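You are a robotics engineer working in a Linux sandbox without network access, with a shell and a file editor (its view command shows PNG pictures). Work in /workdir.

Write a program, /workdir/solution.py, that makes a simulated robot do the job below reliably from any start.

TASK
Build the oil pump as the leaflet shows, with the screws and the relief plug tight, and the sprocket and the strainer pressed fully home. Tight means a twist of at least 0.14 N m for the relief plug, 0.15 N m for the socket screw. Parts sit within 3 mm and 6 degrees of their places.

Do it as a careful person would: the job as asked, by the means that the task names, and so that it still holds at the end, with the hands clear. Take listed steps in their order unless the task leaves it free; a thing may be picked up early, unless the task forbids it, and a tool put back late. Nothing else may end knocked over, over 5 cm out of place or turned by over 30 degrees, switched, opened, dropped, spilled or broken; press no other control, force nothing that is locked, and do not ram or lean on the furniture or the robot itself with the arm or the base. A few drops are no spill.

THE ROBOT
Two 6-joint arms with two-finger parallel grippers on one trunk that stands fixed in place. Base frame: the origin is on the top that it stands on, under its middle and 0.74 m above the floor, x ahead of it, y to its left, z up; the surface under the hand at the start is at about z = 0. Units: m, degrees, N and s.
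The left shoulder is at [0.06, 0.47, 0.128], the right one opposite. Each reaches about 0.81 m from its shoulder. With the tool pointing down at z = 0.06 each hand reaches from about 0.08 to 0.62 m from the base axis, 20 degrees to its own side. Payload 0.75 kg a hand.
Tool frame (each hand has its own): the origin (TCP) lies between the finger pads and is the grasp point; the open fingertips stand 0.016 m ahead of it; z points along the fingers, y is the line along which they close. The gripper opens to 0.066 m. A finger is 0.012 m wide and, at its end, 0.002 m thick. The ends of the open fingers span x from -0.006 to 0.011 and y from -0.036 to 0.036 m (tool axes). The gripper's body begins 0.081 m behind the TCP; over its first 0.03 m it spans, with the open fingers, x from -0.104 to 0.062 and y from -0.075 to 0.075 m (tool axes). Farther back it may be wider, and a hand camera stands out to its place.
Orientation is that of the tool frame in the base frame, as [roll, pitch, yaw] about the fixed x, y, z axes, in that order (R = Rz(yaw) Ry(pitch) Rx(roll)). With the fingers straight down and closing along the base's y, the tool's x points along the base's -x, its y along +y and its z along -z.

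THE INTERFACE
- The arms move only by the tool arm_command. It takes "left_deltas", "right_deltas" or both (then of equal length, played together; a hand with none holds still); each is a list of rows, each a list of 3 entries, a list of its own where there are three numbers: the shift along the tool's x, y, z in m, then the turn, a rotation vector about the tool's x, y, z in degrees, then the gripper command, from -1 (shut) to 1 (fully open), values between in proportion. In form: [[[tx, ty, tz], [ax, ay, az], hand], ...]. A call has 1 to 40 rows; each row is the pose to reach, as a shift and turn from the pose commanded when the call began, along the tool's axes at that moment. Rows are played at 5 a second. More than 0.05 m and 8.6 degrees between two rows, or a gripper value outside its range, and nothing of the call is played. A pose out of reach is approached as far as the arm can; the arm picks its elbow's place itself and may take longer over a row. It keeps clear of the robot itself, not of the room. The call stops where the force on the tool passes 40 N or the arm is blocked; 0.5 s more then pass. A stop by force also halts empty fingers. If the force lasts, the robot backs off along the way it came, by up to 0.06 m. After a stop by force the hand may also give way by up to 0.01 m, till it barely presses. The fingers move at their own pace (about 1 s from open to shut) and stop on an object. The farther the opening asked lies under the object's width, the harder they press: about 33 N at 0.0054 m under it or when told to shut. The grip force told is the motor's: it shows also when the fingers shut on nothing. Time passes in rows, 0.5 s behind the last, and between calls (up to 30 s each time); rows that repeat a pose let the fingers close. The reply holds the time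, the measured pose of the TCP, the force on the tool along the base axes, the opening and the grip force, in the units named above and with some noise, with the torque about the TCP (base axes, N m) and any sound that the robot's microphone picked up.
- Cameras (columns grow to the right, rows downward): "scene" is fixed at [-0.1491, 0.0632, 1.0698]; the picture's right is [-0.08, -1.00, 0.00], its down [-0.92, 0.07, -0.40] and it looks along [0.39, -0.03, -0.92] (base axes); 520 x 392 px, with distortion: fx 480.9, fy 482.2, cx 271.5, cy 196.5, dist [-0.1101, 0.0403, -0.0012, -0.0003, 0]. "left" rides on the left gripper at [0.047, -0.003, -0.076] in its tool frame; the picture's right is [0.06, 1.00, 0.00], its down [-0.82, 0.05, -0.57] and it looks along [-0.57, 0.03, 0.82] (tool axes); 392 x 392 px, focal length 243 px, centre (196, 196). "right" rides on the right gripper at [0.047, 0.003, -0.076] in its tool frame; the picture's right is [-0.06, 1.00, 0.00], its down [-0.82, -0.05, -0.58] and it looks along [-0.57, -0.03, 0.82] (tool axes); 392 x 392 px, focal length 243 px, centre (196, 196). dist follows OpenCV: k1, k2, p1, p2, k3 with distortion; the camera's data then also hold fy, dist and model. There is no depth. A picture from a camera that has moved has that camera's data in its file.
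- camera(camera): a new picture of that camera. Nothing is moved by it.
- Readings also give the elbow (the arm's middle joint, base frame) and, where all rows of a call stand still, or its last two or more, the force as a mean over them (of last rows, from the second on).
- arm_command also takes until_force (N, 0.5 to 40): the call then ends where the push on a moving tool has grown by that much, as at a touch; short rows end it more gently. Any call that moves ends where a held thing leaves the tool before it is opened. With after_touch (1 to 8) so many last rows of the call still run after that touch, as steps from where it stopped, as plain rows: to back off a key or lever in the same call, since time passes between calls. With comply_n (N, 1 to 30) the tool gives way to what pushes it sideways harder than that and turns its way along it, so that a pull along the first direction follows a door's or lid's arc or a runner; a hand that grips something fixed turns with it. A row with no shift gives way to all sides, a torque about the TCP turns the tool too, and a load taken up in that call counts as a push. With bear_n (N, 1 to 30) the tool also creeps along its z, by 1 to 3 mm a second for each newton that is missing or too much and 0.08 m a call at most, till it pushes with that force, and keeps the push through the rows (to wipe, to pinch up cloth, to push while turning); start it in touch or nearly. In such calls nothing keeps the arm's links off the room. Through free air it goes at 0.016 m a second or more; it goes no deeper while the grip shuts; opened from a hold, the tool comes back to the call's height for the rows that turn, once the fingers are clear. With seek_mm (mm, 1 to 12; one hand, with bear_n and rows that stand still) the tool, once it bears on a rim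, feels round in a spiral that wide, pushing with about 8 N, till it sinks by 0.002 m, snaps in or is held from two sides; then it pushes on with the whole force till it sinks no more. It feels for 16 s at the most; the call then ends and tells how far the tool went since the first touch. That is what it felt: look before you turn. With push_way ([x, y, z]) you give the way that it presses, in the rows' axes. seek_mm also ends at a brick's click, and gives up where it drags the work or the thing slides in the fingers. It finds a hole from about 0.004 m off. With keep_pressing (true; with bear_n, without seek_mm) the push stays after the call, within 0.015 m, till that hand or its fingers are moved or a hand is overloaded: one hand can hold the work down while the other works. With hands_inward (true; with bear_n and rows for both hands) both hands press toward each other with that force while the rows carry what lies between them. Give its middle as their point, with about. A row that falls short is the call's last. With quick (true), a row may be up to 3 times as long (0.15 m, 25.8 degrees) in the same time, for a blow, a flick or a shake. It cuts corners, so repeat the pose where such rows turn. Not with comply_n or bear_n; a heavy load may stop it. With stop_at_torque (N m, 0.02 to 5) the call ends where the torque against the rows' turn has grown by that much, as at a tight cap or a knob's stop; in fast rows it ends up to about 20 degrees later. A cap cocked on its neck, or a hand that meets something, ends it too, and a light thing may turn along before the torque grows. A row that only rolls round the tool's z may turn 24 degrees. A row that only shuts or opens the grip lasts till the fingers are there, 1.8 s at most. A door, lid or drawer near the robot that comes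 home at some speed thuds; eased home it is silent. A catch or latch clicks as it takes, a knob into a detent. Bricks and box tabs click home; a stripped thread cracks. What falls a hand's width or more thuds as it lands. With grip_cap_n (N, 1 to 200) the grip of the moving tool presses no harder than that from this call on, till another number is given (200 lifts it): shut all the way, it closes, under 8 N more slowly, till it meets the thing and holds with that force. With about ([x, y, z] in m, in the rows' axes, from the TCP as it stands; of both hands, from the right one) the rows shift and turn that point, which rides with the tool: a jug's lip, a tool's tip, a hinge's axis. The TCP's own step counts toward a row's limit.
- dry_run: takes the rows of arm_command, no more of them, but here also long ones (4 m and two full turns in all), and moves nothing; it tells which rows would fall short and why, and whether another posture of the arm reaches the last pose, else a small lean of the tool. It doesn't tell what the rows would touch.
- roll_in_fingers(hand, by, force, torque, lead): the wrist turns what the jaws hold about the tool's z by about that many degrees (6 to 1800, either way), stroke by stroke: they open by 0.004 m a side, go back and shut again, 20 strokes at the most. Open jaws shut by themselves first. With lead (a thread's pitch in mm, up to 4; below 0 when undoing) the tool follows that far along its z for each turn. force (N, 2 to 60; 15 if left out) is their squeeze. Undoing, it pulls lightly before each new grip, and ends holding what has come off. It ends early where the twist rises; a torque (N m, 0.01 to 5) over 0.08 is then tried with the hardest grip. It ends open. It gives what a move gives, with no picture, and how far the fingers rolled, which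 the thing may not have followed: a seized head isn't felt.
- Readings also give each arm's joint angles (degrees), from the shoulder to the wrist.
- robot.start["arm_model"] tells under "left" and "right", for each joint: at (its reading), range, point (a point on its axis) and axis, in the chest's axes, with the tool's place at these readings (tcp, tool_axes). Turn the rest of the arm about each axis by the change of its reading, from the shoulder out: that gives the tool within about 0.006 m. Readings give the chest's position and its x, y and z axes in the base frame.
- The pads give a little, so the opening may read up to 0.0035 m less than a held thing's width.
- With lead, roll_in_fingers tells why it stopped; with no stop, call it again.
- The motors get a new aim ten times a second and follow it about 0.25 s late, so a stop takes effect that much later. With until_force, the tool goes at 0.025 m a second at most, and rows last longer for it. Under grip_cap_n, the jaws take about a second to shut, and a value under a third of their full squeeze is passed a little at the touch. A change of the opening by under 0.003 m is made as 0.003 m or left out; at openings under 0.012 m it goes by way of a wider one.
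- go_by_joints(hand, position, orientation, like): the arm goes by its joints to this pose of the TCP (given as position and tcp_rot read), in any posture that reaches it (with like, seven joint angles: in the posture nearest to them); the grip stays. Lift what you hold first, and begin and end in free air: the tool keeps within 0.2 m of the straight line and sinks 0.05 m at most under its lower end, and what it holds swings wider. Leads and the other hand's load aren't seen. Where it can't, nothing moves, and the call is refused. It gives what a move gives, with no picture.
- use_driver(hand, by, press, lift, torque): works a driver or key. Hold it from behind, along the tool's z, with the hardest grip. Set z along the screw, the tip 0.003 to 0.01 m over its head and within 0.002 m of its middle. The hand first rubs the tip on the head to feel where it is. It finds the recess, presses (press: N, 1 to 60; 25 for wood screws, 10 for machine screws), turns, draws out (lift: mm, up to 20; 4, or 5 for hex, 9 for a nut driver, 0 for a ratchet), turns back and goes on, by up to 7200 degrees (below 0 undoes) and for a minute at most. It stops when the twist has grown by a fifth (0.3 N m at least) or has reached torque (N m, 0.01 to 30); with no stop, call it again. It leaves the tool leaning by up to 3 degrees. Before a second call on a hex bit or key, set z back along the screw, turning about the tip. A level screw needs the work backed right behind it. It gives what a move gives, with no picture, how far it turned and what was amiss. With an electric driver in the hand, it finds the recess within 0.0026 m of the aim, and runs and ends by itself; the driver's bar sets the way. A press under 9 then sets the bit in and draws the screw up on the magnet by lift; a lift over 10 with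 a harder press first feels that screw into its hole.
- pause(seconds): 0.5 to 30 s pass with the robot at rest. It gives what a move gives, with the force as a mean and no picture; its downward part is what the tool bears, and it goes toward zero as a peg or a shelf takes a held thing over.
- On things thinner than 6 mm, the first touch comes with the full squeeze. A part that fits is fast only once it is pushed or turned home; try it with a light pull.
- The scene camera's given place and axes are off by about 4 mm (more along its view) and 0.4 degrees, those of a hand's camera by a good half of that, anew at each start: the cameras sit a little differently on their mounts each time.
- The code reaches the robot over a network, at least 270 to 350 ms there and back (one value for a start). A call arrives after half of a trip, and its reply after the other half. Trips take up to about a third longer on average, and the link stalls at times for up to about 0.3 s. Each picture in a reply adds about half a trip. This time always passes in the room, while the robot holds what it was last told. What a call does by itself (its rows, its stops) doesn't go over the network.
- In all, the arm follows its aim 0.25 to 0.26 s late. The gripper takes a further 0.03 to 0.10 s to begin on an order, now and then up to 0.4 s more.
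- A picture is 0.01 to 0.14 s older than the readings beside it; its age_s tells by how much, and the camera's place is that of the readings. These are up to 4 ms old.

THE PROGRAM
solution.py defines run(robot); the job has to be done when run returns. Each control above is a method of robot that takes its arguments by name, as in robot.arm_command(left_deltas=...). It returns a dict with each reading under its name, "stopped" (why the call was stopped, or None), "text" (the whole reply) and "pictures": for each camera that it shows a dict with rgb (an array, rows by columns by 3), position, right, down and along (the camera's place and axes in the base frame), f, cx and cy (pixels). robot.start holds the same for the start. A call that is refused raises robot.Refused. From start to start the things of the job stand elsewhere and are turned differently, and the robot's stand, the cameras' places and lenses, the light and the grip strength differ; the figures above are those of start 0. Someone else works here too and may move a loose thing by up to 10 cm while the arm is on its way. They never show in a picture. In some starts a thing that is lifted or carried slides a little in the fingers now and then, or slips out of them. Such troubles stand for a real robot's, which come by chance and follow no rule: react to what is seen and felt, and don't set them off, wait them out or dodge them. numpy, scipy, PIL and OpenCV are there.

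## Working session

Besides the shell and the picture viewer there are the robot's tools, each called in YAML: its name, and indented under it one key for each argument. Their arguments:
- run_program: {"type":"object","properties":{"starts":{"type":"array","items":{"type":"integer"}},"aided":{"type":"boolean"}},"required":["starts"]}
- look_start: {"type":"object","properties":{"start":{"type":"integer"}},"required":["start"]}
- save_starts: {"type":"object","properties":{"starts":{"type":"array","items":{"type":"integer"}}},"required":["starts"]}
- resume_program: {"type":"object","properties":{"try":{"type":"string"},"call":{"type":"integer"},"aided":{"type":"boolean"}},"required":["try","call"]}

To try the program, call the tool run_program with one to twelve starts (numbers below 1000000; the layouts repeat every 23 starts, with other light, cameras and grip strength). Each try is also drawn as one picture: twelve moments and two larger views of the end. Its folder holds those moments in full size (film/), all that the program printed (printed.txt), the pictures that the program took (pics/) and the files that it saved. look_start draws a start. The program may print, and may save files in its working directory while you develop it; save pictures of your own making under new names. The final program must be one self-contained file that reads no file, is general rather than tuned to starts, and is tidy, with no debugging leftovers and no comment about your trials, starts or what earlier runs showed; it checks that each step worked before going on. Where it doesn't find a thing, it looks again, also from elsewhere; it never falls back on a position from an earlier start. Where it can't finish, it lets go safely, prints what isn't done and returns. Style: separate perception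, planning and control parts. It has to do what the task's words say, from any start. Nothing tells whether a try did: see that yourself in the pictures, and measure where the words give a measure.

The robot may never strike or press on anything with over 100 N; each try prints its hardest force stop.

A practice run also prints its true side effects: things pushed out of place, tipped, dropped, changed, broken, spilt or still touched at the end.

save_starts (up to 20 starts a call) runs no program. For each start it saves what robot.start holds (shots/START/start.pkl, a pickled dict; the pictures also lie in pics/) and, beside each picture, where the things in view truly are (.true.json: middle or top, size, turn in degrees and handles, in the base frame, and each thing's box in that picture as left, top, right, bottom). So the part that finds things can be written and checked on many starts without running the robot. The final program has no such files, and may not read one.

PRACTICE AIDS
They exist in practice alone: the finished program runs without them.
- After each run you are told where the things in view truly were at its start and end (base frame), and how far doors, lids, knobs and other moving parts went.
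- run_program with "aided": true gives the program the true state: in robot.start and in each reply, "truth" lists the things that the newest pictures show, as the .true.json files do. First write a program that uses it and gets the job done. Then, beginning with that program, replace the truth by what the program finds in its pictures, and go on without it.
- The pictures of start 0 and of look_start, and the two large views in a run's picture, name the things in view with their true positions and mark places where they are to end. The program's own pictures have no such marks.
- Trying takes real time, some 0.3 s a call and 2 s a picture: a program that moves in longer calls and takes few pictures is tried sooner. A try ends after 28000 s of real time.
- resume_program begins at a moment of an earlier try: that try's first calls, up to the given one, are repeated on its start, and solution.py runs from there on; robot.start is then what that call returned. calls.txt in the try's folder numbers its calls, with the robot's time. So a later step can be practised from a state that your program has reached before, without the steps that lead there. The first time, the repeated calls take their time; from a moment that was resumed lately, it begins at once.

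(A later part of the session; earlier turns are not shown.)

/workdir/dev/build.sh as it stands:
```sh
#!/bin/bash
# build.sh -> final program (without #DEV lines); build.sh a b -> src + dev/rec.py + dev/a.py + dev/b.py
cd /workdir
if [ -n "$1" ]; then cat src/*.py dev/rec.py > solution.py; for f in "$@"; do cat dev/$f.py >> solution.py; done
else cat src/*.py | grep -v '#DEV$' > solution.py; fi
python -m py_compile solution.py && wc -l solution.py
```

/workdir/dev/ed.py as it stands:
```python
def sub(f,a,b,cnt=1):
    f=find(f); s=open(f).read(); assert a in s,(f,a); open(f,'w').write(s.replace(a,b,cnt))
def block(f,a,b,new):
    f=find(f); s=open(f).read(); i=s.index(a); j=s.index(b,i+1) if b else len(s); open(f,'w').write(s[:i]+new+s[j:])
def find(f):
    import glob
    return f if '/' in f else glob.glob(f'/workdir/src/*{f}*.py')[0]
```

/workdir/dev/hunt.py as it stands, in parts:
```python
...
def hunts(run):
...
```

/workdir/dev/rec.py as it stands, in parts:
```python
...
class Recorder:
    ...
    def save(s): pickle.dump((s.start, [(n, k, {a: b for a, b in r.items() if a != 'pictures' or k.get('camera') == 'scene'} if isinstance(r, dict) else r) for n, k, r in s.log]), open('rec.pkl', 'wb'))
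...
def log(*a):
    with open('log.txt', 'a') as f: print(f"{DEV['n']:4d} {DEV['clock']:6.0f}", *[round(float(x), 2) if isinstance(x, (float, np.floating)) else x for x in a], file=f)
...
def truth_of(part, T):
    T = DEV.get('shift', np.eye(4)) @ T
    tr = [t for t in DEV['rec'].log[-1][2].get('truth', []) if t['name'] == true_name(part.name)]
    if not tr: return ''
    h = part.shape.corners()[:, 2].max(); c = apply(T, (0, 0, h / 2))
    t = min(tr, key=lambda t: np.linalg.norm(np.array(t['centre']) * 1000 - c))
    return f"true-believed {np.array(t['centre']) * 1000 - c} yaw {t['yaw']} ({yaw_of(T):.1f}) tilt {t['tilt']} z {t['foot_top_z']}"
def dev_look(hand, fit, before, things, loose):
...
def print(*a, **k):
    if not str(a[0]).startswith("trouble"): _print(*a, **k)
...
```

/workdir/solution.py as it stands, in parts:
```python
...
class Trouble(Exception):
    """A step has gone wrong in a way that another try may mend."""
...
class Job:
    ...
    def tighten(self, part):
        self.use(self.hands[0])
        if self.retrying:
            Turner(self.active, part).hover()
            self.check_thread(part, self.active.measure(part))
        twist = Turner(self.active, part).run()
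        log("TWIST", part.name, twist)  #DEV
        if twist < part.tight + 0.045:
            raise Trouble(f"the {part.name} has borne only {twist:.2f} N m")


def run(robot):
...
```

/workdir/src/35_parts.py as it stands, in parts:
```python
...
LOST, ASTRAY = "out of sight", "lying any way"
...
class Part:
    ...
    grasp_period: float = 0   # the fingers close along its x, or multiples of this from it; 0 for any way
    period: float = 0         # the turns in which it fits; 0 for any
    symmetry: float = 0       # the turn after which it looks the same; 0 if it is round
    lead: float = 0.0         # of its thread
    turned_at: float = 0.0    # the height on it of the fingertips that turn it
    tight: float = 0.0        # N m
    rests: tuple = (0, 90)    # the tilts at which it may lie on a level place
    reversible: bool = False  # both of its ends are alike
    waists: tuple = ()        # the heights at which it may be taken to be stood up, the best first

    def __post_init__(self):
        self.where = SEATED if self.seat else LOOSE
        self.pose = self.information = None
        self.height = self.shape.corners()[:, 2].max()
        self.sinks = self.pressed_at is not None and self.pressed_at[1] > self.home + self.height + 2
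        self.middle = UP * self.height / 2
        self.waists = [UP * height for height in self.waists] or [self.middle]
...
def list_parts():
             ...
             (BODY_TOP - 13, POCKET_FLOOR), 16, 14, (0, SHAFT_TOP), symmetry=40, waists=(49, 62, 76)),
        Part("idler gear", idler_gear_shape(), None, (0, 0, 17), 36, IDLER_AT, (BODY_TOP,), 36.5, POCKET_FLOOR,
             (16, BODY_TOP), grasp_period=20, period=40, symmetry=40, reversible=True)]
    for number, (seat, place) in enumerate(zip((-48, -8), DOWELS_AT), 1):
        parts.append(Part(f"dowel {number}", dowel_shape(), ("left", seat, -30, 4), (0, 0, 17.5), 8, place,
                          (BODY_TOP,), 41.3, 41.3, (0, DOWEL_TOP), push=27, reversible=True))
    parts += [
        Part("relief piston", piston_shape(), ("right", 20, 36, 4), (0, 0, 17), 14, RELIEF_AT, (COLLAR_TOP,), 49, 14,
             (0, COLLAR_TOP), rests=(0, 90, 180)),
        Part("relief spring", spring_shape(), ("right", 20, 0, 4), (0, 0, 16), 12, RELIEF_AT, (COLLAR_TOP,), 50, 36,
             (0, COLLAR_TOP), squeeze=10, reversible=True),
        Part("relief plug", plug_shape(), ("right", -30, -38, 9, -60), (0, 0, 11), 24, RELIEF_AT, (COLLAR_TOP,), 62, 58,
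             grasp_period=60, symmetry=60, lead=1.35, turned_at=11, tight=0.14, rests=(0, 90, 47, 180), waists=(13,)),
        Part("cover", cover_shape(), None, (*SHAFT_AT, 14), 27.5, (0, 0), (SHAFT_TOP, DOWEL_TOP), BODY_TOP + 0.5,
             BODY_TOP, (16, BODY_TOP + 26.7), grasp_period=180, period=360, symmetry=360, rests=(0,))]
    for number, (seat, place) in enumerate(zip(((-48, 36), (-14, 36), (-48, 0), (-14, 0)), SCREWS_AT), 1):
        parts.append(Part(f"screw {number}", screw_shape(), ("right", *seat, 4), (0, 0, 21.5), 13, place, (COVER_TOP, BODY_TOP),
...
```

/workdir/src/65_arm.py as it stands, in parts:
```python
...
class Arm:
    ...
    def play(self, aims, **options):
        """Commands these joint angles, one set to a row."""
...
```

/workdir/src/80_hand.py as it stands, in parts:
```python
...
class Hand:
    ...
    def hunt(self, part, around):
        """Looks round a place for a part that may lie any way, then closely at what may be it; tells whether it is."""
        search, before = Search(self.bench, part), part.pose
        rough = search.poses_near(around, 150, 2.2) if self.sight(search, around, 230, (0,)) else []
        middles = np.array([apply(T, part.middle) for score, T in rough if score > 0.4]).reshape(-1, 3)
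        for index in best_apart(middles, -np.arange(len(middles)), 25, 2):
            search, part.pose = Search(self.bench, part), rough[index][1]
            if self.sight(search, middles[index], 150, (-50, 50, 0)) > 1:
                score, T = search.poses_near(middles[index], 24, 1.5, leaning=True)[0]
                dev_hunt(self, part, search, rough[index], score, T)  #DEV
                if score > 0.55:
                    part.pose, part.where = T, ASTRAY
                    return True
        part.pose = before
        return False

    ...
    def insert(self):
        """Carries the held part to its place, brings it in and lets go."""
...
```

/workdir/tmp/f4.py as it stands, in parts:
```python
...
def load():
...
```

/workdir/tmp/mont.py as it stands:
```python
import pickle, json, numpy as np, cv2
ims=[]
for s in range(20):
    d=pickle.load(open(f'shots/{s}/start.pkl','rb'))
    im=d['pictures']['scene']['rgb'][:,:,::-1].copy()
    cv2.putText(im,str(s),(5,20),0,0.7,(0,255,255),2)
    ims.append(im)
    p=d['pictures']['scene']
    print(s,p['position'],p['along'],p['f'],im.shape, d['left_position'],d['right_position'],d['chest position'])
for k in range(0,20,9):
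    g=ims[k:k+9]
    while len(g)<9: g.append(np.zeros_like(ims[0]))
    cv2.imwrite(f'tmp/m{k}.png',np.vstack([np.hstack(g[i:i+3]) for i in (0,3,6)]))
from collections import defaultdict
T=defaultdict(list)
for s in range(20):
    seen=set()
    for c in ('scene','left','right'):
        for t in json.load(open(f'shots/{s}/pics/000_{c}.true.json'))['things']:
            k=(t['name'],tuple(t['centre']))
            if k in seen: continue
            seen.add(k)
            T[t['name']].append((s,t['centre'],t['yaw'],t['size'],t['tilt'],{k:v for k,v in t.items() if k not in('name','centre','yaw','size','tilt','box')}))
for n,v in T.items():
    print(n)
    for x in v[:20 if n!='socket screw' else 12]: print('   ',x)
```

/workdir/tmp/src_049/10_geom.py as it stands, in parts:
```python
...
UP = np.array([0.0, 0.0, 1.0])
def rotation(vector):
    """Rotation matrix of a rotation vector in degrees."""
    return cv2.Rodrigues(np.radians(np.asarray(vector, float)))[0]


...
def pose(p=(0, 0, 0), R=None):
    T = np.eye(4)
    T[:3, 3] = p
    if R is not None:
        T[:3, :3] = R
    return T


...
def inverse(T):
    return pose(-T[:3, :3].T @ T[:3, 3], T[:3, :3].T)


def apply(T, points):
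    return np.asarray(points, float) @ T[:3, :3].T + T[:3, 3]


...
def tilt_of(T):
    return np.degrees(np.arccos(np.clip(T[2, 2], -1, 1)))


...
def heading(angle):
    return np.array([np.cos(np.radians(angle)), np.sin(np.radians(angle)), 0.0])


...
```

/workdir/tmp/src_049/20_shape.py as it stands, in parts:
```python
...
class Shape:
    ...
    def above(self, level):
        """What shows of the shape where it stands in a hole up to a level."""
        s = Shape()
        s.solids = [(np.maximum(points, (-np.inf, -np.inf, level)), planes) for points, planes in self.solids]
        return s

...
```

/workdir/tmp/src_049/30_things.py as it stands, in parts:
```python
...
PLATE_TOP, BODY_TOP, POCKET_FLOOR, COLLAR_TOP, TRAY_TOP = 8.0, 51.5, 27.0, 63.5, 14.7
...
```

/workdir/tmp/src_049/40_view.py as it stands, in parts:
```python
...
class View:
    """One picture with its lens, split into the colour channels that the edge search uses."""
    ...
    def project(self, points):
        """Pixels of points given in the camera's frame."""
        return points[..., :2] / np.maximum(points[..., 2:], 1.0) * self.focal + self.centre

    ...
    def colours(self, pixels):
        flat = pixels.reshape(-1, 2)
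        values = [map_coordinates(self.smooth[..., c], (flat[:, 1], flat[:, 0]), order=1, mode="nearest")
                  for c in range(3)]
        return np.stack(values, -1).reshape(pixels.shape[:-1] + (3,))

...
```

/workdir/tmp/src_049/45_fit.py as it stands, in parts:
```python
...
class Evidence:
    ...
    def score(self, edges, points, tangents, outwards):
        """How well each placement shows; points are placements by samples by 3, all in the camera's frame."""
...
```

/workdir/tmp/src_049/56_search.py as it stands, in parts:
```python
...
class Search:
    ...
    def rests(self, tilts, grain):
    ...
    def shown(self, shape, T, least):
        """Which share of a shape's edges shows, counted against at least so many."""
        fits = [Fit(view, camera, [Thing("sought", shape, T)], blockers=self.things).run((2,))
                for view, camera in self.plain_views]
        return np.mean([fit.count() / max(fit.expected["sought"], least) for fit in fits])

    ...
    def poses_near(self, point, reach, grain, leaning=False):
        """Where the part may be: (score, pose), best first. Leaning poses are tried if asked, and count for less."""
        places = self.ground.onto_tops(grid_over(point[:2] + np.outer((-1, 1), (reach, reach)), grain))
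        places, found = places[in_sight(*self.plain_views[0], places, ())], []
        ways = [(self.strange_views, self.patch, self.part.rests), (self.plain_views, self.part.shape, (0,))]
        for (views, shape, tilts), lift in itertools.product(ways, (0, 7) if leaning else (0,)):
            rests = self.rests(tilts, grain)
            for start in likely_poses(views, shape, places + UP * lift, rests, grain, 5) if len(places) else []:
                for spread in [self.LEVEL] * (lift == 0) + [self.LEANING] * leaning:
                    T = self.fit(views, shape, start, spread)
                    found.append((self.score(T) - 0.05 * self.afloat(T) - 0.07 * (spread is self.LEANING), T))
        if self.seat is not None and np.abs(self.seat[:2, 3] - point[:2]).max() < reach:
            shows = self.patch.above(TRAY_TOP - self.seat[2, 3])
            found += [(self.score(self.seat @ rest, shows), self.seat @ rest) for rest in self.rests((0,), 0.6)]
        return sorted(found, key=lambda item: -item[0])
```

```bash
cd /workdir && cat dev/hunt.py | head -30; for s in 46 55; do grep "HUNT relief piston\|relief piston .* cost\|DROP relief piston" runs/052_start$s/log.txt | sed 's/true-believed/tb/' | cut -c1-190; done; grep -h "HUNT strainer" runs/042*/log.txt runs/052_start{46,47,51,54,55,56,57,61}/log.txt | sed 's/true-believed/tb/' | cut -c1-170; grep -n "def piston_shape" -A10 src/30_things.py; grep -n "def plug_shape" -A10 src/30_things.py;  grep -n "def strainer_shape" -A10 src/30_things.py
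```

```text
exec(open('/workdir/dev/lib.py').read())
def hunts(run):
    st=pickle.load(open(f'runs/{run}/rec.pkl','rb'))[0]
    class R: start=st
    for h in pickle.load(open(f'runs/{run}/hunts.pkl','rb')):
        bench=Bench(Thing('robot',trunk_shape([(60,470,0),(60,-470,0)]))); th=dict(h['things'])
        for t in bench.fixtures()+bench.parts: t.pose=th.get(t.name)
        part=bench.part(h['name']); s=Search(bench,part)
        for pic,cam,M,op in h['pics']:
            v=View(pic); v.free=1-v.silhouette(fingers_shape(op),inverse(M),3); s.add(v,cam)
        part.pose,part.where=h['T'],ASTRAY
        yield h,bench,part,s,[Planner(Arm(R,side),bench) for side in ('left','right')]
def crops(s,T,size=110,strange=False):
    out=[]
    for v,cam in (s.strange_views if strange else s.plain_views):
        if strange: v=copy.copy(v); v.rgb=np.where(v.free[...,None]>0,v.rgb*2.5,(0,0,120))
        im=overlay(v,cam,[Thing('x',s.outline,T)],s.things,scale=2,mask=False); x,y=np.int32(v.project(apply(inverse(cam)@T,s.part.middle))*2).clip(0,780)
        out.append(np.pad(im,((size,size),(size,size),(0,0)))[y:y+2*size,x:x+2*size])
    return out
 259    484 relief piston right cost 1.71 tool [179.97  -0.04 134.92] turn 105.0 tilt 0.0
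 277    518 DROP relief piston 0 [ 283.34 -107.75   59.82]
 290    553   HUNT relief piston rough 0.65 score 0.78 filled 0.52 at [ 269.81 -150.28   25.75] tilt 0.0 tb [-0.32  0.66  0.48] yaw -138.0 (-0.1) tilt 180 z [0.015, 0.037]
 290    553 relief piston right cost 1.96 tool [ 180.   -0. -180.] turn 60.0 tilt 0.0
 230    460 relief piston right cost 1.68 tool [-179.93   -0.04  149.82] turn 105.0 tilt 0.0
 246    494 DROP relief piston 0.42 [258.22 -59.97  79.96]
 258    528   HUNT relief piston rough 1.1 score 1.07 filled 0.89 at [286.02 -37.96  10.83] tilt 0.03 tb [-0.43  0.17  0.27] yaw -28.0 (0.2) tilt 180 z [0.0, 0.022]
 258    528 relief piston right cost 0.0 tool [-179.99   -0.03  -75.  ] turn 330.0 tilt 0.0
  94    241   HUNT strainer rough 1.33 score 1.29 filled 0.6 at [198.83 326.7   55.42] tilt 0.01 tb [ 0.43 -0.91 -0.56] yaw -94.0 (-6.2) tilt 0 z [0.015, 0.095]
1068   2226   HUNT strainer rough 0.72 score 0.86 filled 0.66 at [233.87 358.52  26.04] tilt 92.05 tb [ 0.56 -0.37 -0.53] yaw -11.0 (76.8) tilt 91 z [-0.008, 0.06]
1133   2338   HUNT strainer rough 0.7 score 0.73 filled 0.4 at [ 57.6  115.71  16.43] tilt 76.02 tb [1.17 0.19 0.35] yaw 13.0 (154.2) tilt 76 z [-0.021, 0.055]
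1160   2426   HUNT strainer rough 1.3 score 1.32 filled 0.27 at [ 59.69 118.88  40.33] tilt 0.07 tb [ 1.07  0.05 -0.55] yaw 161.0 (0.4) tilt 0 z [0.0, 0.08]
1049   2215   HUNT strainer rough 1.26 score 1.3 filled 0.54 at [188.29 186.36  40.09] tilt 0.09 tb [ 0.07  0.32 -0.13] yaw -96.0 (-0.1) tilt 0 z [0.0, 0.08]
70:def piston_shape():
71-    s = Shape().cylinder(0, 0, 7, 0, 22).ring(0, 0, 7.1, 21.3, BRIGHT, 1).ring(0, 0, 7, 0.5, ANY, 0)
72-    return s.ring(0, 0, 7, 5.2, ANY, 0).ring(0, 0, 7, 7.3, ANY, 0)
73-
74-
75-def spring_shape():
76-    return Shape().cylinder(0, 0, 6, 0, 21).ring(0, 0, 5.9, 20.5, GREEN, 1, shows=FAR_SIDE).wall(0, 0, 6.1, 12, 20, GREEN, 1)
77-
78-
79-def plug_shape():
80-    head = arc(0, 0, 13.8, count=7)
79:def plug_shape():
80-    head = arc(0, 0, 13.8, count=7)
81-    s = Shape().cylinder(0, 0, 7, 0, 6).ring(0, 0, 7, 0.3, ANY, 0)
82-    return s.prism(head, 6, 19).edge(head, 18.9, BRIGHT, 1, count=48)
83-
84-
85-def cover_shape():
86-    rib = np.array([(-3.1, 2), (-3.1, -41), (3.1, -41), (3.1, 2)])
87-    s = Shape().prism(rectangle(42, 58, 12), 0, 9.2).edge(rectangle(41.9, 57.6, 11.9), 9.2, BRIGHT, 1, count=150)
88-    for x, y in SCREWS_AT:
89-        s.hole(x, y, 4.5, 9.2, 16)
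111:def strainer_shape():
112-    s = Shape().turned((7, 0), (8, 1), (8, 58)).turned((11, 14), (11, 16)).turned((8, 56), (25, 68), (25, 80))
113-    s.wall(0, 0, 7.9, 22, 54, ANY, 0).ring(0, 0, 11, 15.6, BRIGHT, 1)
114-    return s.ring(0, 0, 25.1, 80, BRIGHT, 1, 48).ring(0, 0, 25, 67.8, ANY, 0, 48)
115-
116-
117-def key_shape():
118-    return Shape().cylinder(0, 0, 5, 0, 106).prism(rectangle(9, 40), 104, 125)
119-
120-
121-def leaflet_shape():
```

```bash
cd /workdir && cat src/20_shape.py | sed -n 1,138p; sed -n 1,75p src/45_fit.py
```

```text
# ---------------------------------------------------------------------------------------------------------
# Shapes: what a thing hides, and which of its edges show in which colour channel
# ---------------------------------------------------------------------------------------------------------

BRIGHT, BLUE, RED, GOLD, GREEN, ANY = range(6)
NEAR_SIDE, ALL_ROUND, FAR_SIDE = -1, 0, 1


class Shape:
    """A rigid thing as convex solids, edge samples and upright cylinder walls, in its own frame.

    An edge sample has a point, a tangent, an outward direction, a colour channel, a sign that is +1 where
    the channel is higher on the inner side, and the side of the thing, as seen, on which it shows.
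    """

    def __init__(self):
        self.solids = []
        self.samples = np.zeros((0, 12))
        self.walls = []
        self.plain = 0

    def painted(self):
        """Notes that the solids so far are of one plain colour."""
        self.plain = len(self.solids)
        return self

    def hull(self, points):
        points = np.asarray(points, float)
        planes = np.unique(ConvexHull(points).equations.round(4), axis=0)
        self.solids.append((points, planes))
        return self

    def prism(self, outline, z0, z1):
        return self.hull([(x, y, z) for x, y in outline for z in (z0, z1)])

    def cylinder(self, x, y, r, z0, z1):
        return self.prism(arc(x, y, r, count=17), z0, z1)

    def turned(self, *profile):
        """A round solid about the z axis, from radii and heights."""
        count = 17 if max(profile)[0] < 10 else 33
        return self.hull([(x, y, z) for r, z in profile for x, y in arc(0, 0, r, count=count)])

    def edge(self, outline, z, channel, sign, spacing=2.0, count=None, shows=ALL_ROUND):
        """Samples a level edge whose inner side lies to the left."""
        outline = np.asarray(outline, float)
        steps = np.diff(outline, axis=0)
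        along = np.r_[0, np.cumsum(np.linalg.norm(steps, axis=1))]
        count = count or max(2, int(along[-1] / spacing))
        s = (np.arange(count) + 0.5) / count * along[-1]
        points = np.c_[np.interp(s, along, outline[:, 0]), np.interp(s, along, outline[:, 1]), np.full(count, z)]
        tangent = np.c_[unit(steps[np.searchsorted(along, s) - 1]), np.zeros(count)]
        rows = np.c_[points, tangent, np.cross(tangent, UP), np.tile((channel, sign, shows), (count, 1))]
        self.samples = np.vstack([self.samples, rows])
        return self

    def line(self, a, b, outward, channel, sign, count):
        """Samples a straight edge that runs in any direction."""
        a, b = np.asarray(a, float), np.asarray(b, float)
        points = a + (np.arange(count)[:, None] + 0.5) / count * (b - a)
        rest = np.tile([*unit(b - a), *outward, channel, sign, 0], (count, 1))
        self.samples = np.vstack([self.samples, np.c_[points, rest]])
        return self

    def ring(self, x, y, r, z, channel, sign, count=24, shows=ALL_ROUND):
        return self.edge(arc(x, y, r, count=3 * count + 1), z, channel, sign, count=count, shows=shows)

    def hole(self, x, y, r, z, count=20):
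        return self.ring(x, y, r, z, BRIGHT, -1, count)

    def wall(self, x, y, r, z0, z1, channel, sign):
        self.walls.append((x, y, r, z0, z1, channel, sign))
        return self

    def above(self, level):
        """What shows of the shape where it stands in a hole up to a level."""
        s = Shape()
        s.solids = [(np.maximum(points, (-np.inf, -np.inf, level)), planes) for points, planes in self.solids]
        return s

    def corners(self):
        return np.vstack([points for points, _ in self.solids])

    def edges_from(self, eye):
        """All edge samples, with the outlines that the round walls have from this point of view."""
        rows = [self.samples]
        for x, y, r, z0, z1, channel, sign in self.walls:
            to_eye = eye[:2] - (x, y)
            bearing = np.degrees(np.arctan2(to_eye[1], to_eye[0]))
            spread = np.degrees(np.arccos(min(r / max(np.linalg.norm(to_eye), 1e-6), 1.0)))
            for side in (-1, 1):
                out = heading(bearing + side * spread)
                for z in np.linspace(z0, z1, max(3, int((z1 - z0) / 1.2))):
                    rows.append([[x + r * out[0], y + r * out[1], z, *UP, *out, channel, sign, 0]])
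        return np.vstack(rows)

    def hides(self, eye, points):
        """Which of the points lie behind or inside the thing, all in its own frame."""
        hidden = np.zeros(len(points), bool)
        rays = points - eye
        for _, planes in self.solids:
            height = planes[:, :3] @ eye + planes[:, 3]
            rate = rays @ planes[:, :3].T
            rate[np.abs(rate) < 1e-9] = 1e-9
            crossing = -height / rate
            enter = np.where(rate < 0, crossing, 0.0).max(axis=1)
            leave = np.where(rate > 0, crossing, 1.0).min(axis=1)
            hidden |= np.maximum(enter, 0.0) < np.minimum(leave, 1.0) - 1e-4
        return hidden


class Outline(Shape):
    """A shape's outline from any side, as edges of one channel and sign."""

    SPACING = 1.6

    def __init__(self, shape, channel, sign):
        super().__init__()
        self.solids, self.kind = shape.solids, (channel, sign, ALL_ROUND)

    def rim(self, points, eye):
        """Edge samples round one convex solid."""
        rays, middle = points - eye, points.mean(0)
        ahead, *across = np.linalg.svd([middle - eye])[2]
        ring = points[cv2.convexHull(np.float32(rays @ np.transpose(across) / (rays @ ahead)[:, None]), returnPoints=False).ravel()]
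        steps = np.roll(ring, -1, axis=0) - ring
        outward = np.cross(steps, unit(ring - eye))
        outward *= np.sign((outward * (ring - middle)).sum(1))[:, None]
        along = np.r_[0, np.cumsum(np.linalg.norm(outward, axis=1))]
        index, fraction = np.divmod(np.interp(np.arange(0.5, along[-1], self.SPACING), along, np.arange(len(along))), 1)
        k = index.astype(int)
        return np.c_[ring[k] + steps[k] * fraction[:, None], unit(steps[k]), unit(outward[k]), np.tile(self.kind, (len(k), 1))]

    def edges_from(self, eye):
        rims = np.vstack([self.rim(points, eye) for points, _ in self.solids])
        beyond = eye + 3 * (rims[:, :3] + 0.8 * rims[:, 6:9] - eye)
        return rims[~self.hides(eye, beyond)]

class Thing:
    """A shape, where it is believed to be, and how well that is known (an information matrix of its pose)."""

    def __init__(self, name, shape, at=None, spread=None):
        self.name, self.shape = name, shape
        self.pose = np.eye(4) if at is None else at
        self.information = None if spread is None else information_of(spread)


def information_of(spread):
    return np.diag(1.0 / np.asarray(spread, float) ** 2)


def visible_edges(view, camera, things, blockers=()):
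    """The edge samples of each thing, in its own frame, that this camera pose can see."""
    eye, found = camera[:3, 3], []
    for thing in things:
        local_eye = apply(inverse(thing.pose), eye)
        edges = thing.shape.edges_from(local_eye)
        points = apply(inverse(camera) @ thing.pose, edges[:, :3])
        shows = ((local_eye - edges[:, :3]) * edges[:, 6:9]).sum(1) * edges[:, 11] <= 0
        found.append(edges[view.is_free(view.project(points)) & (points[:, 2] > 20) & shows])
    probes = np.vstack([apply(t.pose, e[:, :3] + 0.7 * e[:, 6:9] + 0.5 * UP) for t, e in zip(things, found)])
    seen = np.ones(len(probes), bool)
    for thing in [*things, *blockers]:
        back = inverse(thing.pose)
        seen[seen] = ~thing.shape.hides(apply(back, eye), apply(back, probes[seen]))
    return [e[keep] for e, keep in zip(found, np.split(seen, np.cumsum([len(e) for e in found])[:-1]))]


class Fit:
    """Moves the camera, some things, or both, till their edges lie on those of the picture."""

    EDGE_NOISE = 0.8
    MIN_CONTRAST = 7.0

    def __init__(self, view, camera, things, camera_information=None, moving=(), blockers=()):
        self.view, self.camera, self.blockers = view, camera, blockers
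        self.things = [Thing(t.name, t.shape, t.pose) for t in things]
        self.moving = [things.index(t) for t in moving]
        self.priors = [(t.pose, t.information) for t in moving]
        self.priors.append((camera, information_of([1e-4] * 6) if camera_information is None else camera_information))
        self.bloom = 0.0
        self.covariance, self.matched, self.expected = None, {}, {}

    def run(self, reaches, camera=None):
        """Searches within each reach in turn, from the believed camera pose or from the given one."""
        edges, self.camera = None, self.camera if camera is None else camera
        for turn, reach in enumerate(reaches):
            if edges is None or turn == len(reaches) // 2:
                edges = visible_edges(self.view, self.camera, self.things, self.blockers)
            self.improve(edges, reach)
        return self

    def improve(self, edges, reach):
        size = 6 * len(self.priors) + 1
        rows, offsets, weights = [np.zeros((0, size))], [[]], [[]]
        for index, (thing, own) in enumerate(zip(self.things, edges)):
            self.expected[thing.name], self.matched[thing.name] = len(own), 0
            if not len(own):
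                continue
            in_camera = inverse(self.camera) @ thing.pose
            pixels, normals = self.view.place_edges(own, in_camera)
            swell = own[:, 10] * (own[:, 9] == BRIGHT)
            offset, contrast = self.view.find_edges(own, pixels + normals * (self.bloom * swell)[:, None], normals, reach)
            seen = apply(in_camera, own[:, :3])
            pull = np.c_[normals, -(normals * seen[:, :2]).sum(1) / seen[:, 2]] * self.view.focal[0] / seen[:, 2:]
            pull, points = pull @ self.camera[:3, :3].T, apply(thing.pose, own[:, :3])
            J = np.zeros((len(own), size))
            J[:, -7:-1] = -np.c_[pull, np.radians(np.cross(points - self.camera[:3, 3], pull))]
            J[:, -1] = swell
            if index in self.moving:
                k = 6 * self.moving.index(index)
                J[:, k:k + 6] = np.c_[pull, np.radians(np.cross(points - thing.pose[:3, 3], pull))]
            strong = contrast > self.MIN_CONTRAST
```

```bash
cd /workdir && cat > tmp/pz.py <<'E'
exec(open('/workdir/dev/hunt.py').read())
from PIL import Image
rows=[]
for run in ['052_start46','052_start55']+[d.split('/')[1] for d in sorted(glob.glob('runs/042*')) ]:
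    if not os.path.exists(f'runs/{run}/hunts.pkl'): continue
    for h,bench,part,s,pl in hunts(run):
        if h['name']!='relief piston': continue
        T=h['T']; F=T@pose((0,0,22),rotation((180,0,0))); tr=h['truth'][0]['tilt'] if h['truth'] else None
        print(run,'tilt',round(tilt_of(T)),'true',tr,'score',round(s.score(T),2),round(s.score(F),2),'marks',round(s.shown(part.shape,T,30),2),round(s.shown(part.shape,F,30),2))
        ims=[]
        for v,cam in s.plain_views:
            x,y=np.int32(v.project(apply(inverse(cam)@T,part.middle))).clip(0,390)
            ims.append(cv2.resize(np.pad(np.uint8(v.rgb.clip(0,255)),((28,28),(28,28),(0,0)))[y:y+56,x:x+56],None,fx=4,fy=4,interpolation=cv2.INTER_CUBIC))
        rows.append(np.hstack(ims+[0*ims[0]]*(3-len(ims))))
Image.fromarray(np.vstack(rows[:4])).save('tmp/pz.png')
E
head -12 dev/lib.py | cut -c1-160; python - <<'E'
import glob,os
exec(open('/workdir/tmp/pz.py').read())
E
```

```text
import sys, pickle, glob, time, json, os; sys.path.insert(0,'/workdir/dev')
from mont import *
log=lambda *a:0
for f in sorted(glob.glob('/workdir/src/*.py')): exec(compile(open(f).read(),f,'exec'))
np.set_printoptions(precision=2,suppress=True,linewidth=190)
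from scipy.spatial.transform import Rotation as Rot
def told_tool(r,side): return pose(np.array(r[side+'_position'])*1000,Rot.from_euler('xyz',r[side+'_tcp_rot'],degrees=True).as_matrix())
def overlay(view,camera,things,blockers=(),scale=2,mask=True):
    im=cv2.resize(view.rgb.clip(0,255).astype(np.uint8),None,fx=scale,fy=scale,interpolation=cv2.INTER_CUBIC)
    if mask:
        cs,_=cv2.findContours(cv2.resize(view.free,None,fx=scale,fy=scale,interpolation=0),cv2.RETR_LIST,cv2.CHAIN_APPROX_SIMPLE); cv2.drawContours(im,cs,-1,(0,
    for t,e in zip(things,visible_edges(view,camera,things,blockers)):
052_start46 tilt 0 true 180 score 0.78 0.77 marks 0.62 0.54
052_start55 tilt 0 true 180 score 1.07 1.06 marks 0.44 0.35
```

View /workdir/tmp/pz.png

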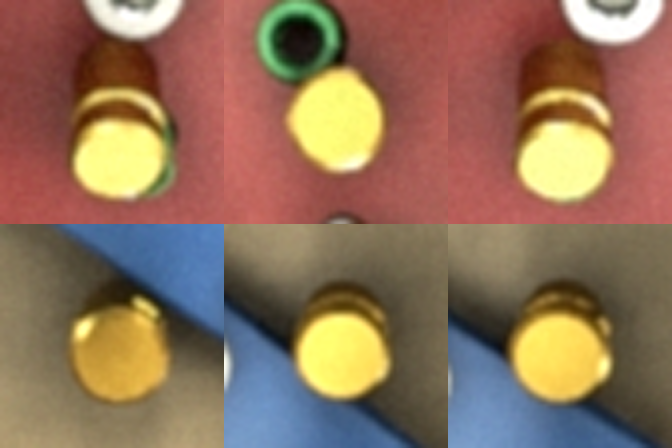

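```bash
cd /workdir && cat src/40_view.py | sed -n 1,88p | grep -n "def \|class " ; sed -n '/def find_edges/,/return/p' src/40_view.py; cat > tmp/pz2.py <<'E'
exec(open('/workdir/dev/hunt.py').read())
def prof(v,cam,T):
    eye=apply(inverse(T),cam[:3,3]); b=np.degrees(np.arctan2(eye[1],eye[0])); zs=np.arange(0,22.1,1.0)
    P=np.array([[7*heading(b+a)+UP*z for a in range(-45,46,9)] for z in zs]); px=np.float32(v.project(apply(inverse(cam)@T,P.reshape(-1,3)))).reshape(len(zs),-1,2)
    L=cv2.remap(np.float32(v.rgb.mean(2)),px[...,0],px[...,1],cv2.INTER_LINEAR).mean(1)
    return np.degrees(np.arctan2(np.hypot(*eye[:2]),eye[2]-11)),L
for run in ['052_start46','052_start55']:
    for h,bench,part,s,pl in hunts(run):
        if h['name']!='relief piston': continue
        for v,cam in s.plain_views:
            a,L=prof(v,cam,h['T']); print('hunt',run[-2:],'%3.0f'%a,' '.join('%3.0f'%x for x in L))
for run in ['052_start46','052_start55','052_start47','052_start51','052_start53','052_start54','052_start56']:
    for e in pickle.load(open(f'runs/{run}/log.pkl','rb')):
        if e[0]=='grasp' and e[7][0][0]=='relief piston':
            a,L=prof(View(e[2]['pictures'][e[1]]),e[3],e[7][0][1]); print('hand',run[-2:],'%3.0f'%a,' '.join('%3.0f'%x for x in L)); break
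E
python tmp/pz2.py
```

```text
5:class View:
10:    def __init__(self, picture):
23:    def straighten(self, distortion, border=20):
31:    def project(self, points):
35:    def silhouette(self, shape, in_camera, margin=0, solids=slice(None)):
44:    def is_free(self, pixels):
49:    def colours(self, pixels):
55:    def place_edges(self, edges, in_camera):
64:    def edge_responses(self, edges, pixels, normals, reach, step=0.5):
77:    def find_edges(self, edges, pixels, normals, reach):
    def find_edges(self, edges, pixels, normals, reach):
        """The offset along each normal to the likeliest edge, and that edge's contrast."""
        offsets, response = self.edge_responses(edges, pixels, normals, reach)
        mid = response[:, 1:-1]
        peaks = (mid >= response[:, :-2]) & (mid > response[:, 2:])
        merit = np.where(peaks, np.sqrt(np.maximum(mid, 0)), 0) * np.exp(-0.5 * (offsets[1:-1] / reach) ** 2)
        rows, best = np.arange(len(edges)), merit.argmax(1) + 1
        a, b, c = response[rows, best - 1], response[rows, best], response[rows, best + 1]
        fraction = np.clip(0.5 * (a - c) / np.minimum(a - 2 * b + c, -1e-6), -0.5, 0.5)
        return offsets[best] + fraction * (offsets[1] - offsets[0]), np.where(merit.max(1) > 0, b, 0.0)
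hunt 46  38  96  67  53  50  49  50  49  50  52  55  56  55  58  85 139 171 147  98  71  64  84 136 186
hunt 46   3 119 120 120 120 121 121 122 122 122 122 123 123 124 124 124 125 125 125 126 126 127 127 128
hunt 46  39  73  64  61  58  57  56  56  59  63  66  68  67  68  94 149 180 153 105  79  74  87 136 185
hunt 55  14  47  44  42  40  39  39  39  42  47  52  59  66  73  77  80  81  80  78  80  86  93 105 119
hunt 55  14  63  58  54  50  47  48  48  50  56  62  68  74  79  81  79  77  74  71  69  71  76  87 103
hunt 55  15  71  66  60  54  49  46  44  43  45  49  54  60  66  71  74  75  73  70  67  67  68  74  81
hand 46  26  99 106 108 104  99  97  95  94  93  92  91  90  93 112 147 168 151 113  86  79  87 116 145
hand 55  25  48  65  77  83  85  86  85  83  81  79  78  77  78  94 137 175 170 128  84  69  70  83 105
hand 47  25  65  83  93  93  99 130 175 195 172 120  88  85  88  88  87  86  84  83  82  81  79  93 114
hand 51  26 114 110  95  87  88 137 202 200 144  91  87  89  90  90  90  89  89  88  87  83  82 118 133
hand 53  24 108 115 106  94  98 134 182 186 145  99  87  91  90  90  88  87  85  82  82  83  83  94 106
hand 54  25  47  93  97  88  77  95 210 233 127  75  78  84  85  84  83  83  81  79  77  77  69  99 145
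hand 56  26 107 157 169 156 153 184 248 259 197 139 134 139 144 142 140 139 132 125 130 129 124 167 189
```

```bash
cd /workdir && sed -n '/def colours/,/^$/p' src/40_view.py && python - <<'E'
import sys; sys.path.insert(0,'dev')
from ed import *
sub('56_','''            shows = self.patch.above(TRAY_TOP - self.seat[2, 3])
            found += [(self.score(self.seat @ rest, shows), self.seat @ rest) for rest in self.rests((0,), 0.6)]
        return sorted(found, key=lambda item: -item[0])
''','''            found += self.poses_in_seat(leaning)
        return sorted(found, key=lambda item: -item[0])

    def poses_in_seat(self, leaning):
        """Scored poses of a part that has fallen back into its hole in the tray, where it has some play."""
        depth = TRAY_TOP - self.seat[2, 3]
        shows, pivot = self.patch.above(depth), pose(UP * depth / 2)
        found = [(self.score(self.seat @ rest, shows), self.seat @ rest) for rest in self.rests((0,), 0.6)]
        upright = max(found, key=lambda item: item[0])[1]
        for lean, way in itertools.product((7, 13) if leaning else (), range(0, 360, 30)):
            T = upright @ pivot @ pose(R=rotation(lean * heading(way))) @ inverse(pivot)
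            found.append((self.score(T, shows) - 0.1, T))
        return found

    def groove_contrast(self, T):
        """How much the groove stands out from the wall: it is bright on a part that stands, else bright or dark."""
        contrast = 0.0
        for view, camera in self.plain_views:
            eye = apply(inverse(T), camera[:3, 3])
            bearings = np.degrees(np.arctan2(eye[1], eye[0])) + np.arange(-45, 46, 9)
            wall = np.array([self.part.width / 2 * heading(bearing) + UP * self.part.groove for bearing in bearings])
            under, on, over = (view.colours(view.project(apply(inverse(camera) @ T, wall + UP * z))).mean() for z in (-4, 0, 4))
            contrast += on - (under + over) / 2
        return contrast if abs(T[2, 2]) > 0.7 else abs(contrast)

    def right_way_round(self, T):
        """This pose, or the one with the ends swapped if the part's groove shows better in that."""
        swapped = T @ pose(2 * self.part.middle, rotation((180, 0, 0)))
        return max((T, swapped), key=self.groove_contrast) if self.part.groove else T
''')
sub('35_','''    waists: tuple = ()  ''','''    groove: float = 0.0       # the height of a groove, where only that tells its ends apart
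    waists: tuple = ()  ''')
sub('35_','''(0, COLLAR_TOP), rests=(0, 90, 180)),''','''(0, COLLAR_TOP), rests=(0, 90, 180), groove=6.6),''')
sub('80_','part.pose, part.where = T, ASTRAY','part.pose, part.where = search.right_way_round(T), ASTRAY')
E
cat > tmp/hz.py <<'E'
exec(open('/workdir/dev/hunt.py').read())
for d in sorted(glob.glob('runs/04[237]*/hunts.pkl')+glob.glob('runs/05[12]*/hunts.pkl')):
    run=d.split('/')[1]; n=0
    for h,bench,part,s,pl in hunts(run):
        T=h['T']; c=apply(T,part.middle)
        tr=min(h['truth'],key=lambda t:np.linalg.norm(np.array(t['centre'])*1000-apply(h['shift'],c)),default=None)
        if tr is None or np.linalg.norm(np.array(tr['centre'])*1000-apply(h['shift'],c))>15: continue
        if part.groove: print(run,'piston true',tr['tilt'],'->',round(tilt_of(s.right_way_round(T))),round(s.groove_contrast(T)))
        if s.seat is not None and np.abs(s.seat[:2,3]-c[:2]).max()<24 and n<2:
            n+=1; t=time.time(); f=s.poses_in_seat(True); sc,B=max(f,key=lambda i:i[0])
            print(run,part.name,'true tilt',tr['tilt'],'z',tr['foot_top_z'],'old %.2f'%s.score(T),'upright %.2f'%max(a for a,b in f if tilt_of(b)<2),'best %.2f'%sc,'tilt',round(tilt_of(B)),'off',np.array(tr['centre'])*1000-apply(h['shift']@B,part.middle),'%.1fs'%(time.time()-t))
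E
python tmp/hz.py
```

```text
    def colours(self, pixels):
        flat = pixels.reshape(-1, 2)
        values = [map_coordinates(self.smooth[..., c], (flat[:, 1], flat[:, 0]), order=1, mode="nearest")
                  for c in range(3)]
        return np.stack(values, -1).reshape(pixels.shape[:-1] + (3,))

042_start0 dowel 2 true tilt 91 z [0.013, 0.025] old 1.05 upright 0.67 best 0.69 tilt 7 off [ -5.19 -22.87   2.83] 0.4s
042_start1 drive gear true tilt 0 z [0.004, 0.096] old 1.14 upright 1.14 best 1.14 tilt 0 off [-0.04 -2.08  0.18] 1.0s
047_start1 screw 1 true tilt 0 z [0.004, 0.032] old 0.38 upright 0.40 best 0.40 tilt 0 off [-0.13  0.99 -0.04] 0.5s
047_start1 screw 1 true tilt 0 z [0.004, 0.032] old 0.97 upright 1.03 best 1.03 tilt 0 off [-0.13  0.99 -0.04] 0.4s
051_start59 relief plug true tilt 0 z [0.009, 0.029] old 1.07 upright 1.07 best 1.07 tilt 0 off [-0.15  0.81  0.64] 0.7s
052_start46 piston true 180 -> 180 -10
052_start47 dowel 1 true tilt 90 z [0.013, 0.025] old 1.00 upright 0.56 best 0.56 tilt 0 off [ 1.33 -0.69  2.96] 0.4s
052_start47 relief plug true tilt 0 z [0.009, 0.029] old 1.11 upright 1.11 best 1.11 tilt 0 off [11.62  2.39  0.5 ] 0.7s
052_start53 screw 4 true tilt 78 z [0.009, 0.031] old 0.94 upright 0.34 best 0.34 tilt 0 off [ 1.14 -7.87  1.63] 0.5s
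052_start54 dowel 1 true tilt 90 z [0.015, 0.023] old 1.12 upright 0.55 best 0.55 tilt 0 off [ 0.02 11.29  2.94] 0.5s
052_start54 screw 3 true tilt 83 z [0.01, 0.029] old 0.97 upright 0.58 best 0.58 tilt 0 off [2.82 9.88 1.95] 0.5s
052_start55 piston true 180 -> 180 -29
052_start56 piston true 90 -> 90 23
052_start56 piston true 90 -> 90 59
052_start56 piston true 0 -> 0 168
052_start58 screw 3 true tilt 13 z [0.003, 0.034] old 0.55 upright 0.40 best 0.79 tilt 13 off [-0.23  1.21  0.55] 0.5s
052_start58 screw 3 true tilt 13 z [0.003, 0.034] old 0.49 upright 0.39 best 0.80 tilt 13 off [-0.23  1.21  0.55] 0.4s
052_start61 piston true 90 -> 90 3
052_start61 piston true 90 -> 90 41
052_start61 piston true 0 -> 0 220
```

```bash
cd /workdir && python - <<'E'
import sys; sys.path.insert(0,'dev')
from ed import *
sub('90_','''            raise Trouble(f"the {part.name} has borne only {twist:.2f} N m")
''','''            raise Trouble(f"the {part.name} has borne only {twist:.2f} N m")
        print(f"The {part.name} is tightened with {twist:.2f} N m.")
''')
E
dev/build.sh && grep -n "DEV\|dev_\|log(\|truth\|pickle\|open(" solution.py; sed -n 1,16p solution.py; awk 'length>125' solution.py | wc -l; python - <<'E'
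import ast,re,collections,builtins
src=open('/workdir/solution.py').read(); tree=ast.parse(src)
cnt=collections.Counter(re.findall(r'[A-Za-z_]\w*',src))
for n in ast.walk(tree):
    if isinstance(n,(ast.FunctionDef,ast.ClassDef)) and cnt[n.name]<2 and not n.name.startswith('__'): print('unused def',n.name)
    if isinstance(n,(ast.Import,ast.ImportFrom)):
        for a in n.names:
            if cnt[(a.asname or a.name).split('.')[0]]<2: print('unused import',a.name)
    if isinstance(n,ast.FunctionDef):
        st={x.id for x in ast.walk(n) if isinstance(x,ast.Name) and isinstance(x.ctx,ast.Store)}|{a.arg for a in n.args.args}
        ld={x.id for x in ast.walk(n) if isinstance(x,ast.Name) and isinstance(x.ctx,ast.Load)}
        for v in st-ld-{'_','self'}: print('unused local',n.name,v)
for n in tree.body:
    if isinstance(n,ast.Assign):
        for x in ast.walk(n.targets[0]):
            if isinstance(x,ast.Name) and cnt[x.id]<2: print('unused const',x.id)
S={x.attr for x in ast.walk(tree) if isinstance(x,ast.Attribute) and isinstance(x.ctx,ast.Store)}; L={x.attr for x in ast.walk(tree) if isinstance(x,ast.Attribute) and isinstance(x.ctx,ast.Load)}
print('attrs never read',S-L)
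import symtable
g=set(dir(builtins))|{s.get_name() for s in symtable.symtable(src,'s','exec').get_symbols() if s.is_assigned() or s.is_imported() or s.is_namespace()}
def walk(t):
    for s in t.get_symbols():
        if s.is_global() and s.is_referenced() and s.get_name() not in g: print('UNDEFINED',t.get_name(),s.get_name())
    for c in t.get_children(): walk(c)
walk(symtable.symtable(src,'s','exec'))
E
grep -n "#" solution.py | grep -v "# ---" | cut -c1-150 | head -50
```

```text
2465 solution.py
965:    red, green, blue = np.moveaxis(np.log(view.smooth + 12), 2, 0)
"""Builds the gear oil pump of the leaflet with two soft-jointed arms.

Parts of the program, in order: geometry helpers, shapes of the things, perception, arm control,
planning, and the assembly steps. Lengths are in mm and angles in degrees, except at the robot's interface.
"""
import contextlib
import copy
import itertools
from dataclasses import dataclass, replace

import cv2
import numpy as np
from scipy.ndimage import map_coordinates
from scipy.spatial import ConvexHull

# ---------------------------------------------------------------------------------------------------------
9
unused const GOLD
attrs never read {'force'}
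17:# Geometry helpers
156:# Shapes: what a thing hides, and which of its edges show in which colour channel
331:# The things of the job, each in its own frame: origin under its middle, z up
505:# The parts in the leaflet's order, and how each is held and fitted
519:    seat: tuple               # its tray, and x, y, z and turn in that; None for a part that lies loose
521:    width: float              # between the fingers
522:    place: tuple              # x and y on the body
523:    mouths: tuple             # where it enters a hole or meets a pin, from the top down
526:    pressed_at: tuple = None  # the opening of the fingers that press it home, and the height where they end
527:    push: float = 0.0         # N, for a press fit
529:    squeeze: float = 200.0    # N, at most
530:    grasp_period: float = 0   # the fingers close along its x, or multiples of this from it; 0 for any way
531:    period: float = 0         # the turns in which it fits; 0 for any
532:    symmetry: float = 0       # the turn after which it looks the same; 0 if it is round
533:    lead: float = 0.0         # of its thread
534:    turned_at: float = 0.0    # the height on it of the fingertips that turn it
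535:    tight: float = 0.0        # N m
536:    rests: tuple = (0, 90)    # the tilts at which it may lie on a level place
537:    reversible: bool = False  # both of its ends are alike
538:    groove: float = 0.0       # the height of a groove, where only that tells its ends apart
539:    waists: tuple = ()        # the heights at which it may be taken to be stood up, the best first
584:# Perception: pictures and edge fitting
1136:# Control: the arm's kinematics, and what the cameras teach about its errors
1583:# Planning: grasps and routes that keep clear of everything
1838:# Control: what one hand can do
1906:    # Finding parts
1949:    # Taking parts and putting them down
2025:    # Fitting a held part
2107:    # Checking a part in its place
2202:            with contextlib.suppress(Trouble):  # a head that is held by its edge may leave the fingers
2250:# The job
```

```bash
cd /workdir && git mv src/70_planner.py src/58_planner.py 2>/dev/null || mv src/70_planner.py src/58_planner.py; grep -n "GOLD" src/*.py; sed -n '/^class View/,/def straighten/p' src/40_view.py | head -24; sed -n '/def edge_responses/,/return/p' src/40_view.py; grep -nH "" src/*.py | grep -v '#DEV$' | awk -F: '{l=$0; sub(/^[^:]*:[^:]*:/,"",l); if (length(l)>125) print}' | cut -c1-175; head -8 src/57_overview.py src/67_eye.py | cut -c1-130
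```

```text
src/20_shape.py:5:BRIGHT, BLUE, RED, GOLD, GREEN, ANY = range(6)
class View:
    """One picture with its lens, split into the colour channels that the edge search uses."""

    MIX = np.array([[0.33, 0.45, 0.22], [-0.8, 0.0, 0.8], [1.0, -1.0, 0.0], [0.4, 0.3, -0.7], [-1.0, 1.0, 0.0]])

    def __init__(self, picture):
        self.rgb = np.asarray(picture["rgb"], np.float32)
        self.rgb = self.rgb * np.clip(120 / (np.median(self.rgb) + 1), 1.0, 1.6)
        self.focal = np.array([picture["f"], picture.get("fy", picture["f"])], float)
        self.centre = np.array([picture["cx"], picture["cy"]], float) - 0.5
        self.free = np.ones(self.rgb.shape[:2], np.uint8)
        if np.any(picture.get("dist", 0)):
            self.straighten(np.asarray(picture["dist"], float))
        axes = np.array([picture["right"], picture["down"], picture["along"]]).T
        self.told_pose = pose(np.asarray(picture["position"]) * 1000, nearest_rotation(axes))
        self.smooth = cv2.GaussianBlur(self.rgb, (0, 0), 0.6)
        self.height, self.width = self.free.shape

    def straighten(self, distortion, border=20):
    def edge_responses(self, edges, pixels, normals, reach, step=0.5):
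        """How much each place along each normal looks like the wanted edge: (offsets, responses)."""
        offsets = np.arange(-reach - 1, reach + 1.01, step)
        sideways = np.array([-0.8, 0.8])[:, None, None, None] * np.c_[-normals[:, 1], normals[:, 0]][:, None]
        colours = self.colours(pixels[:, None] + offsets[:, None] * normals[:, None] + sideways).mean(0)
        gap = int(round(1 / step))
        drop = colours[:, :-2 * gap] - colours[:, 2 * gap:]
        channel, sign = edges[:, 9].astype(int), edges[:, 10:11]
        response = np.einsum("nkc,nc->nk", drop, self.MIX[np.minimum(channel, GREEN)])
        response = np.where(sign == 0, np.abs(response), response * sign)
        response[channel == ANY] = np.linalg.norm(drop[channel == ANY], axis=2) / 1.5
        return offsets[gap:-gap], response
src/20_shape.py:125:        ring = points[cv2.convexHull(np.float32(rays @ np.transpose(across) / (rays @ ahead)[:, None]), returnPoints=False).ravel()]
src/20_shape.py:132:        return np.c_[ring[k] + steps[k] * fraction[:, None], unit(steps[k]), unit(outward[k]), np.tile(self.kind, (len(k), 1))]
src/35_parts.py:69:        parts.append(Part(f"screw {number}", screw_shape(), ("right", *seat, 4), (0, 0, 21.5), 13, place, (COVER_TOP, BODY_TOP),
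src/56_search.py:121:            under, on, over = (view.colours(view.project(apply(inverse(camera) @ T, wall + UP * z))).mean() for z in (-4, 0, 4))
src/58_planner.py:172:        for spot_at in self.free_spots(room, 35 + np.abs(apply(rests[0], part.shape.corners())[:, :2]).max()) if rests else []:
src/58_planner.py:189:        middle = next((T for T in (pose(point + FINGERTIP, pointing_down(yaw)) for yaw in (0, 120)) if chain.reach(T) is not None), None)
src/58_planner.py:204:        for turn, pitch in itertools.product((0, 20, -20, 40, -40, 65, -65, 90, -90, 120, -120, 150, -150), (0, 12, -12, 24, -24, -36)):
src/58_planner.py:206:            tool = pose(point - unit(camera[:3, :3] @ (0, -0.15, 1)) * distance - camera[:3, 3], pointing_down(yaw + turn, pitch))
src/60_chain.py:61:        return joints if self.allows(joints, 1 + 6 * ease) and abs(joints[3]) < 95 - 10 * ease and joints[4] > 12 + 8 * ease else None
==> src/57_overview.py <==
class Overview:
    """The fixed camera. Its pictures are laid over each other, so that the dark arms drop out as they move."""

    WORKSPACE = np.array([(-100, -550), (600, 680)])

    def __init__(self, robot, bench):
        self.robot, self.bench = robot, bench
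        self.picture = robot.start["pictures"]["scene"]

==> src/67_eye.py <==
class Eye:
    """The camera of one hand: finds its own place on the hand, the hand's place in the room, and things."""

    def __init__(self, robot, arm):
        self.robot, self.arm = robot, arm
        self.told_mount = inverse(arm.read) @ View(robot.start["pictures"][arm.side]).told_pose
        self.mount, self.mount_information = self.told_mount, information_of([2.5] * 3 + [0.25] * 3)
```

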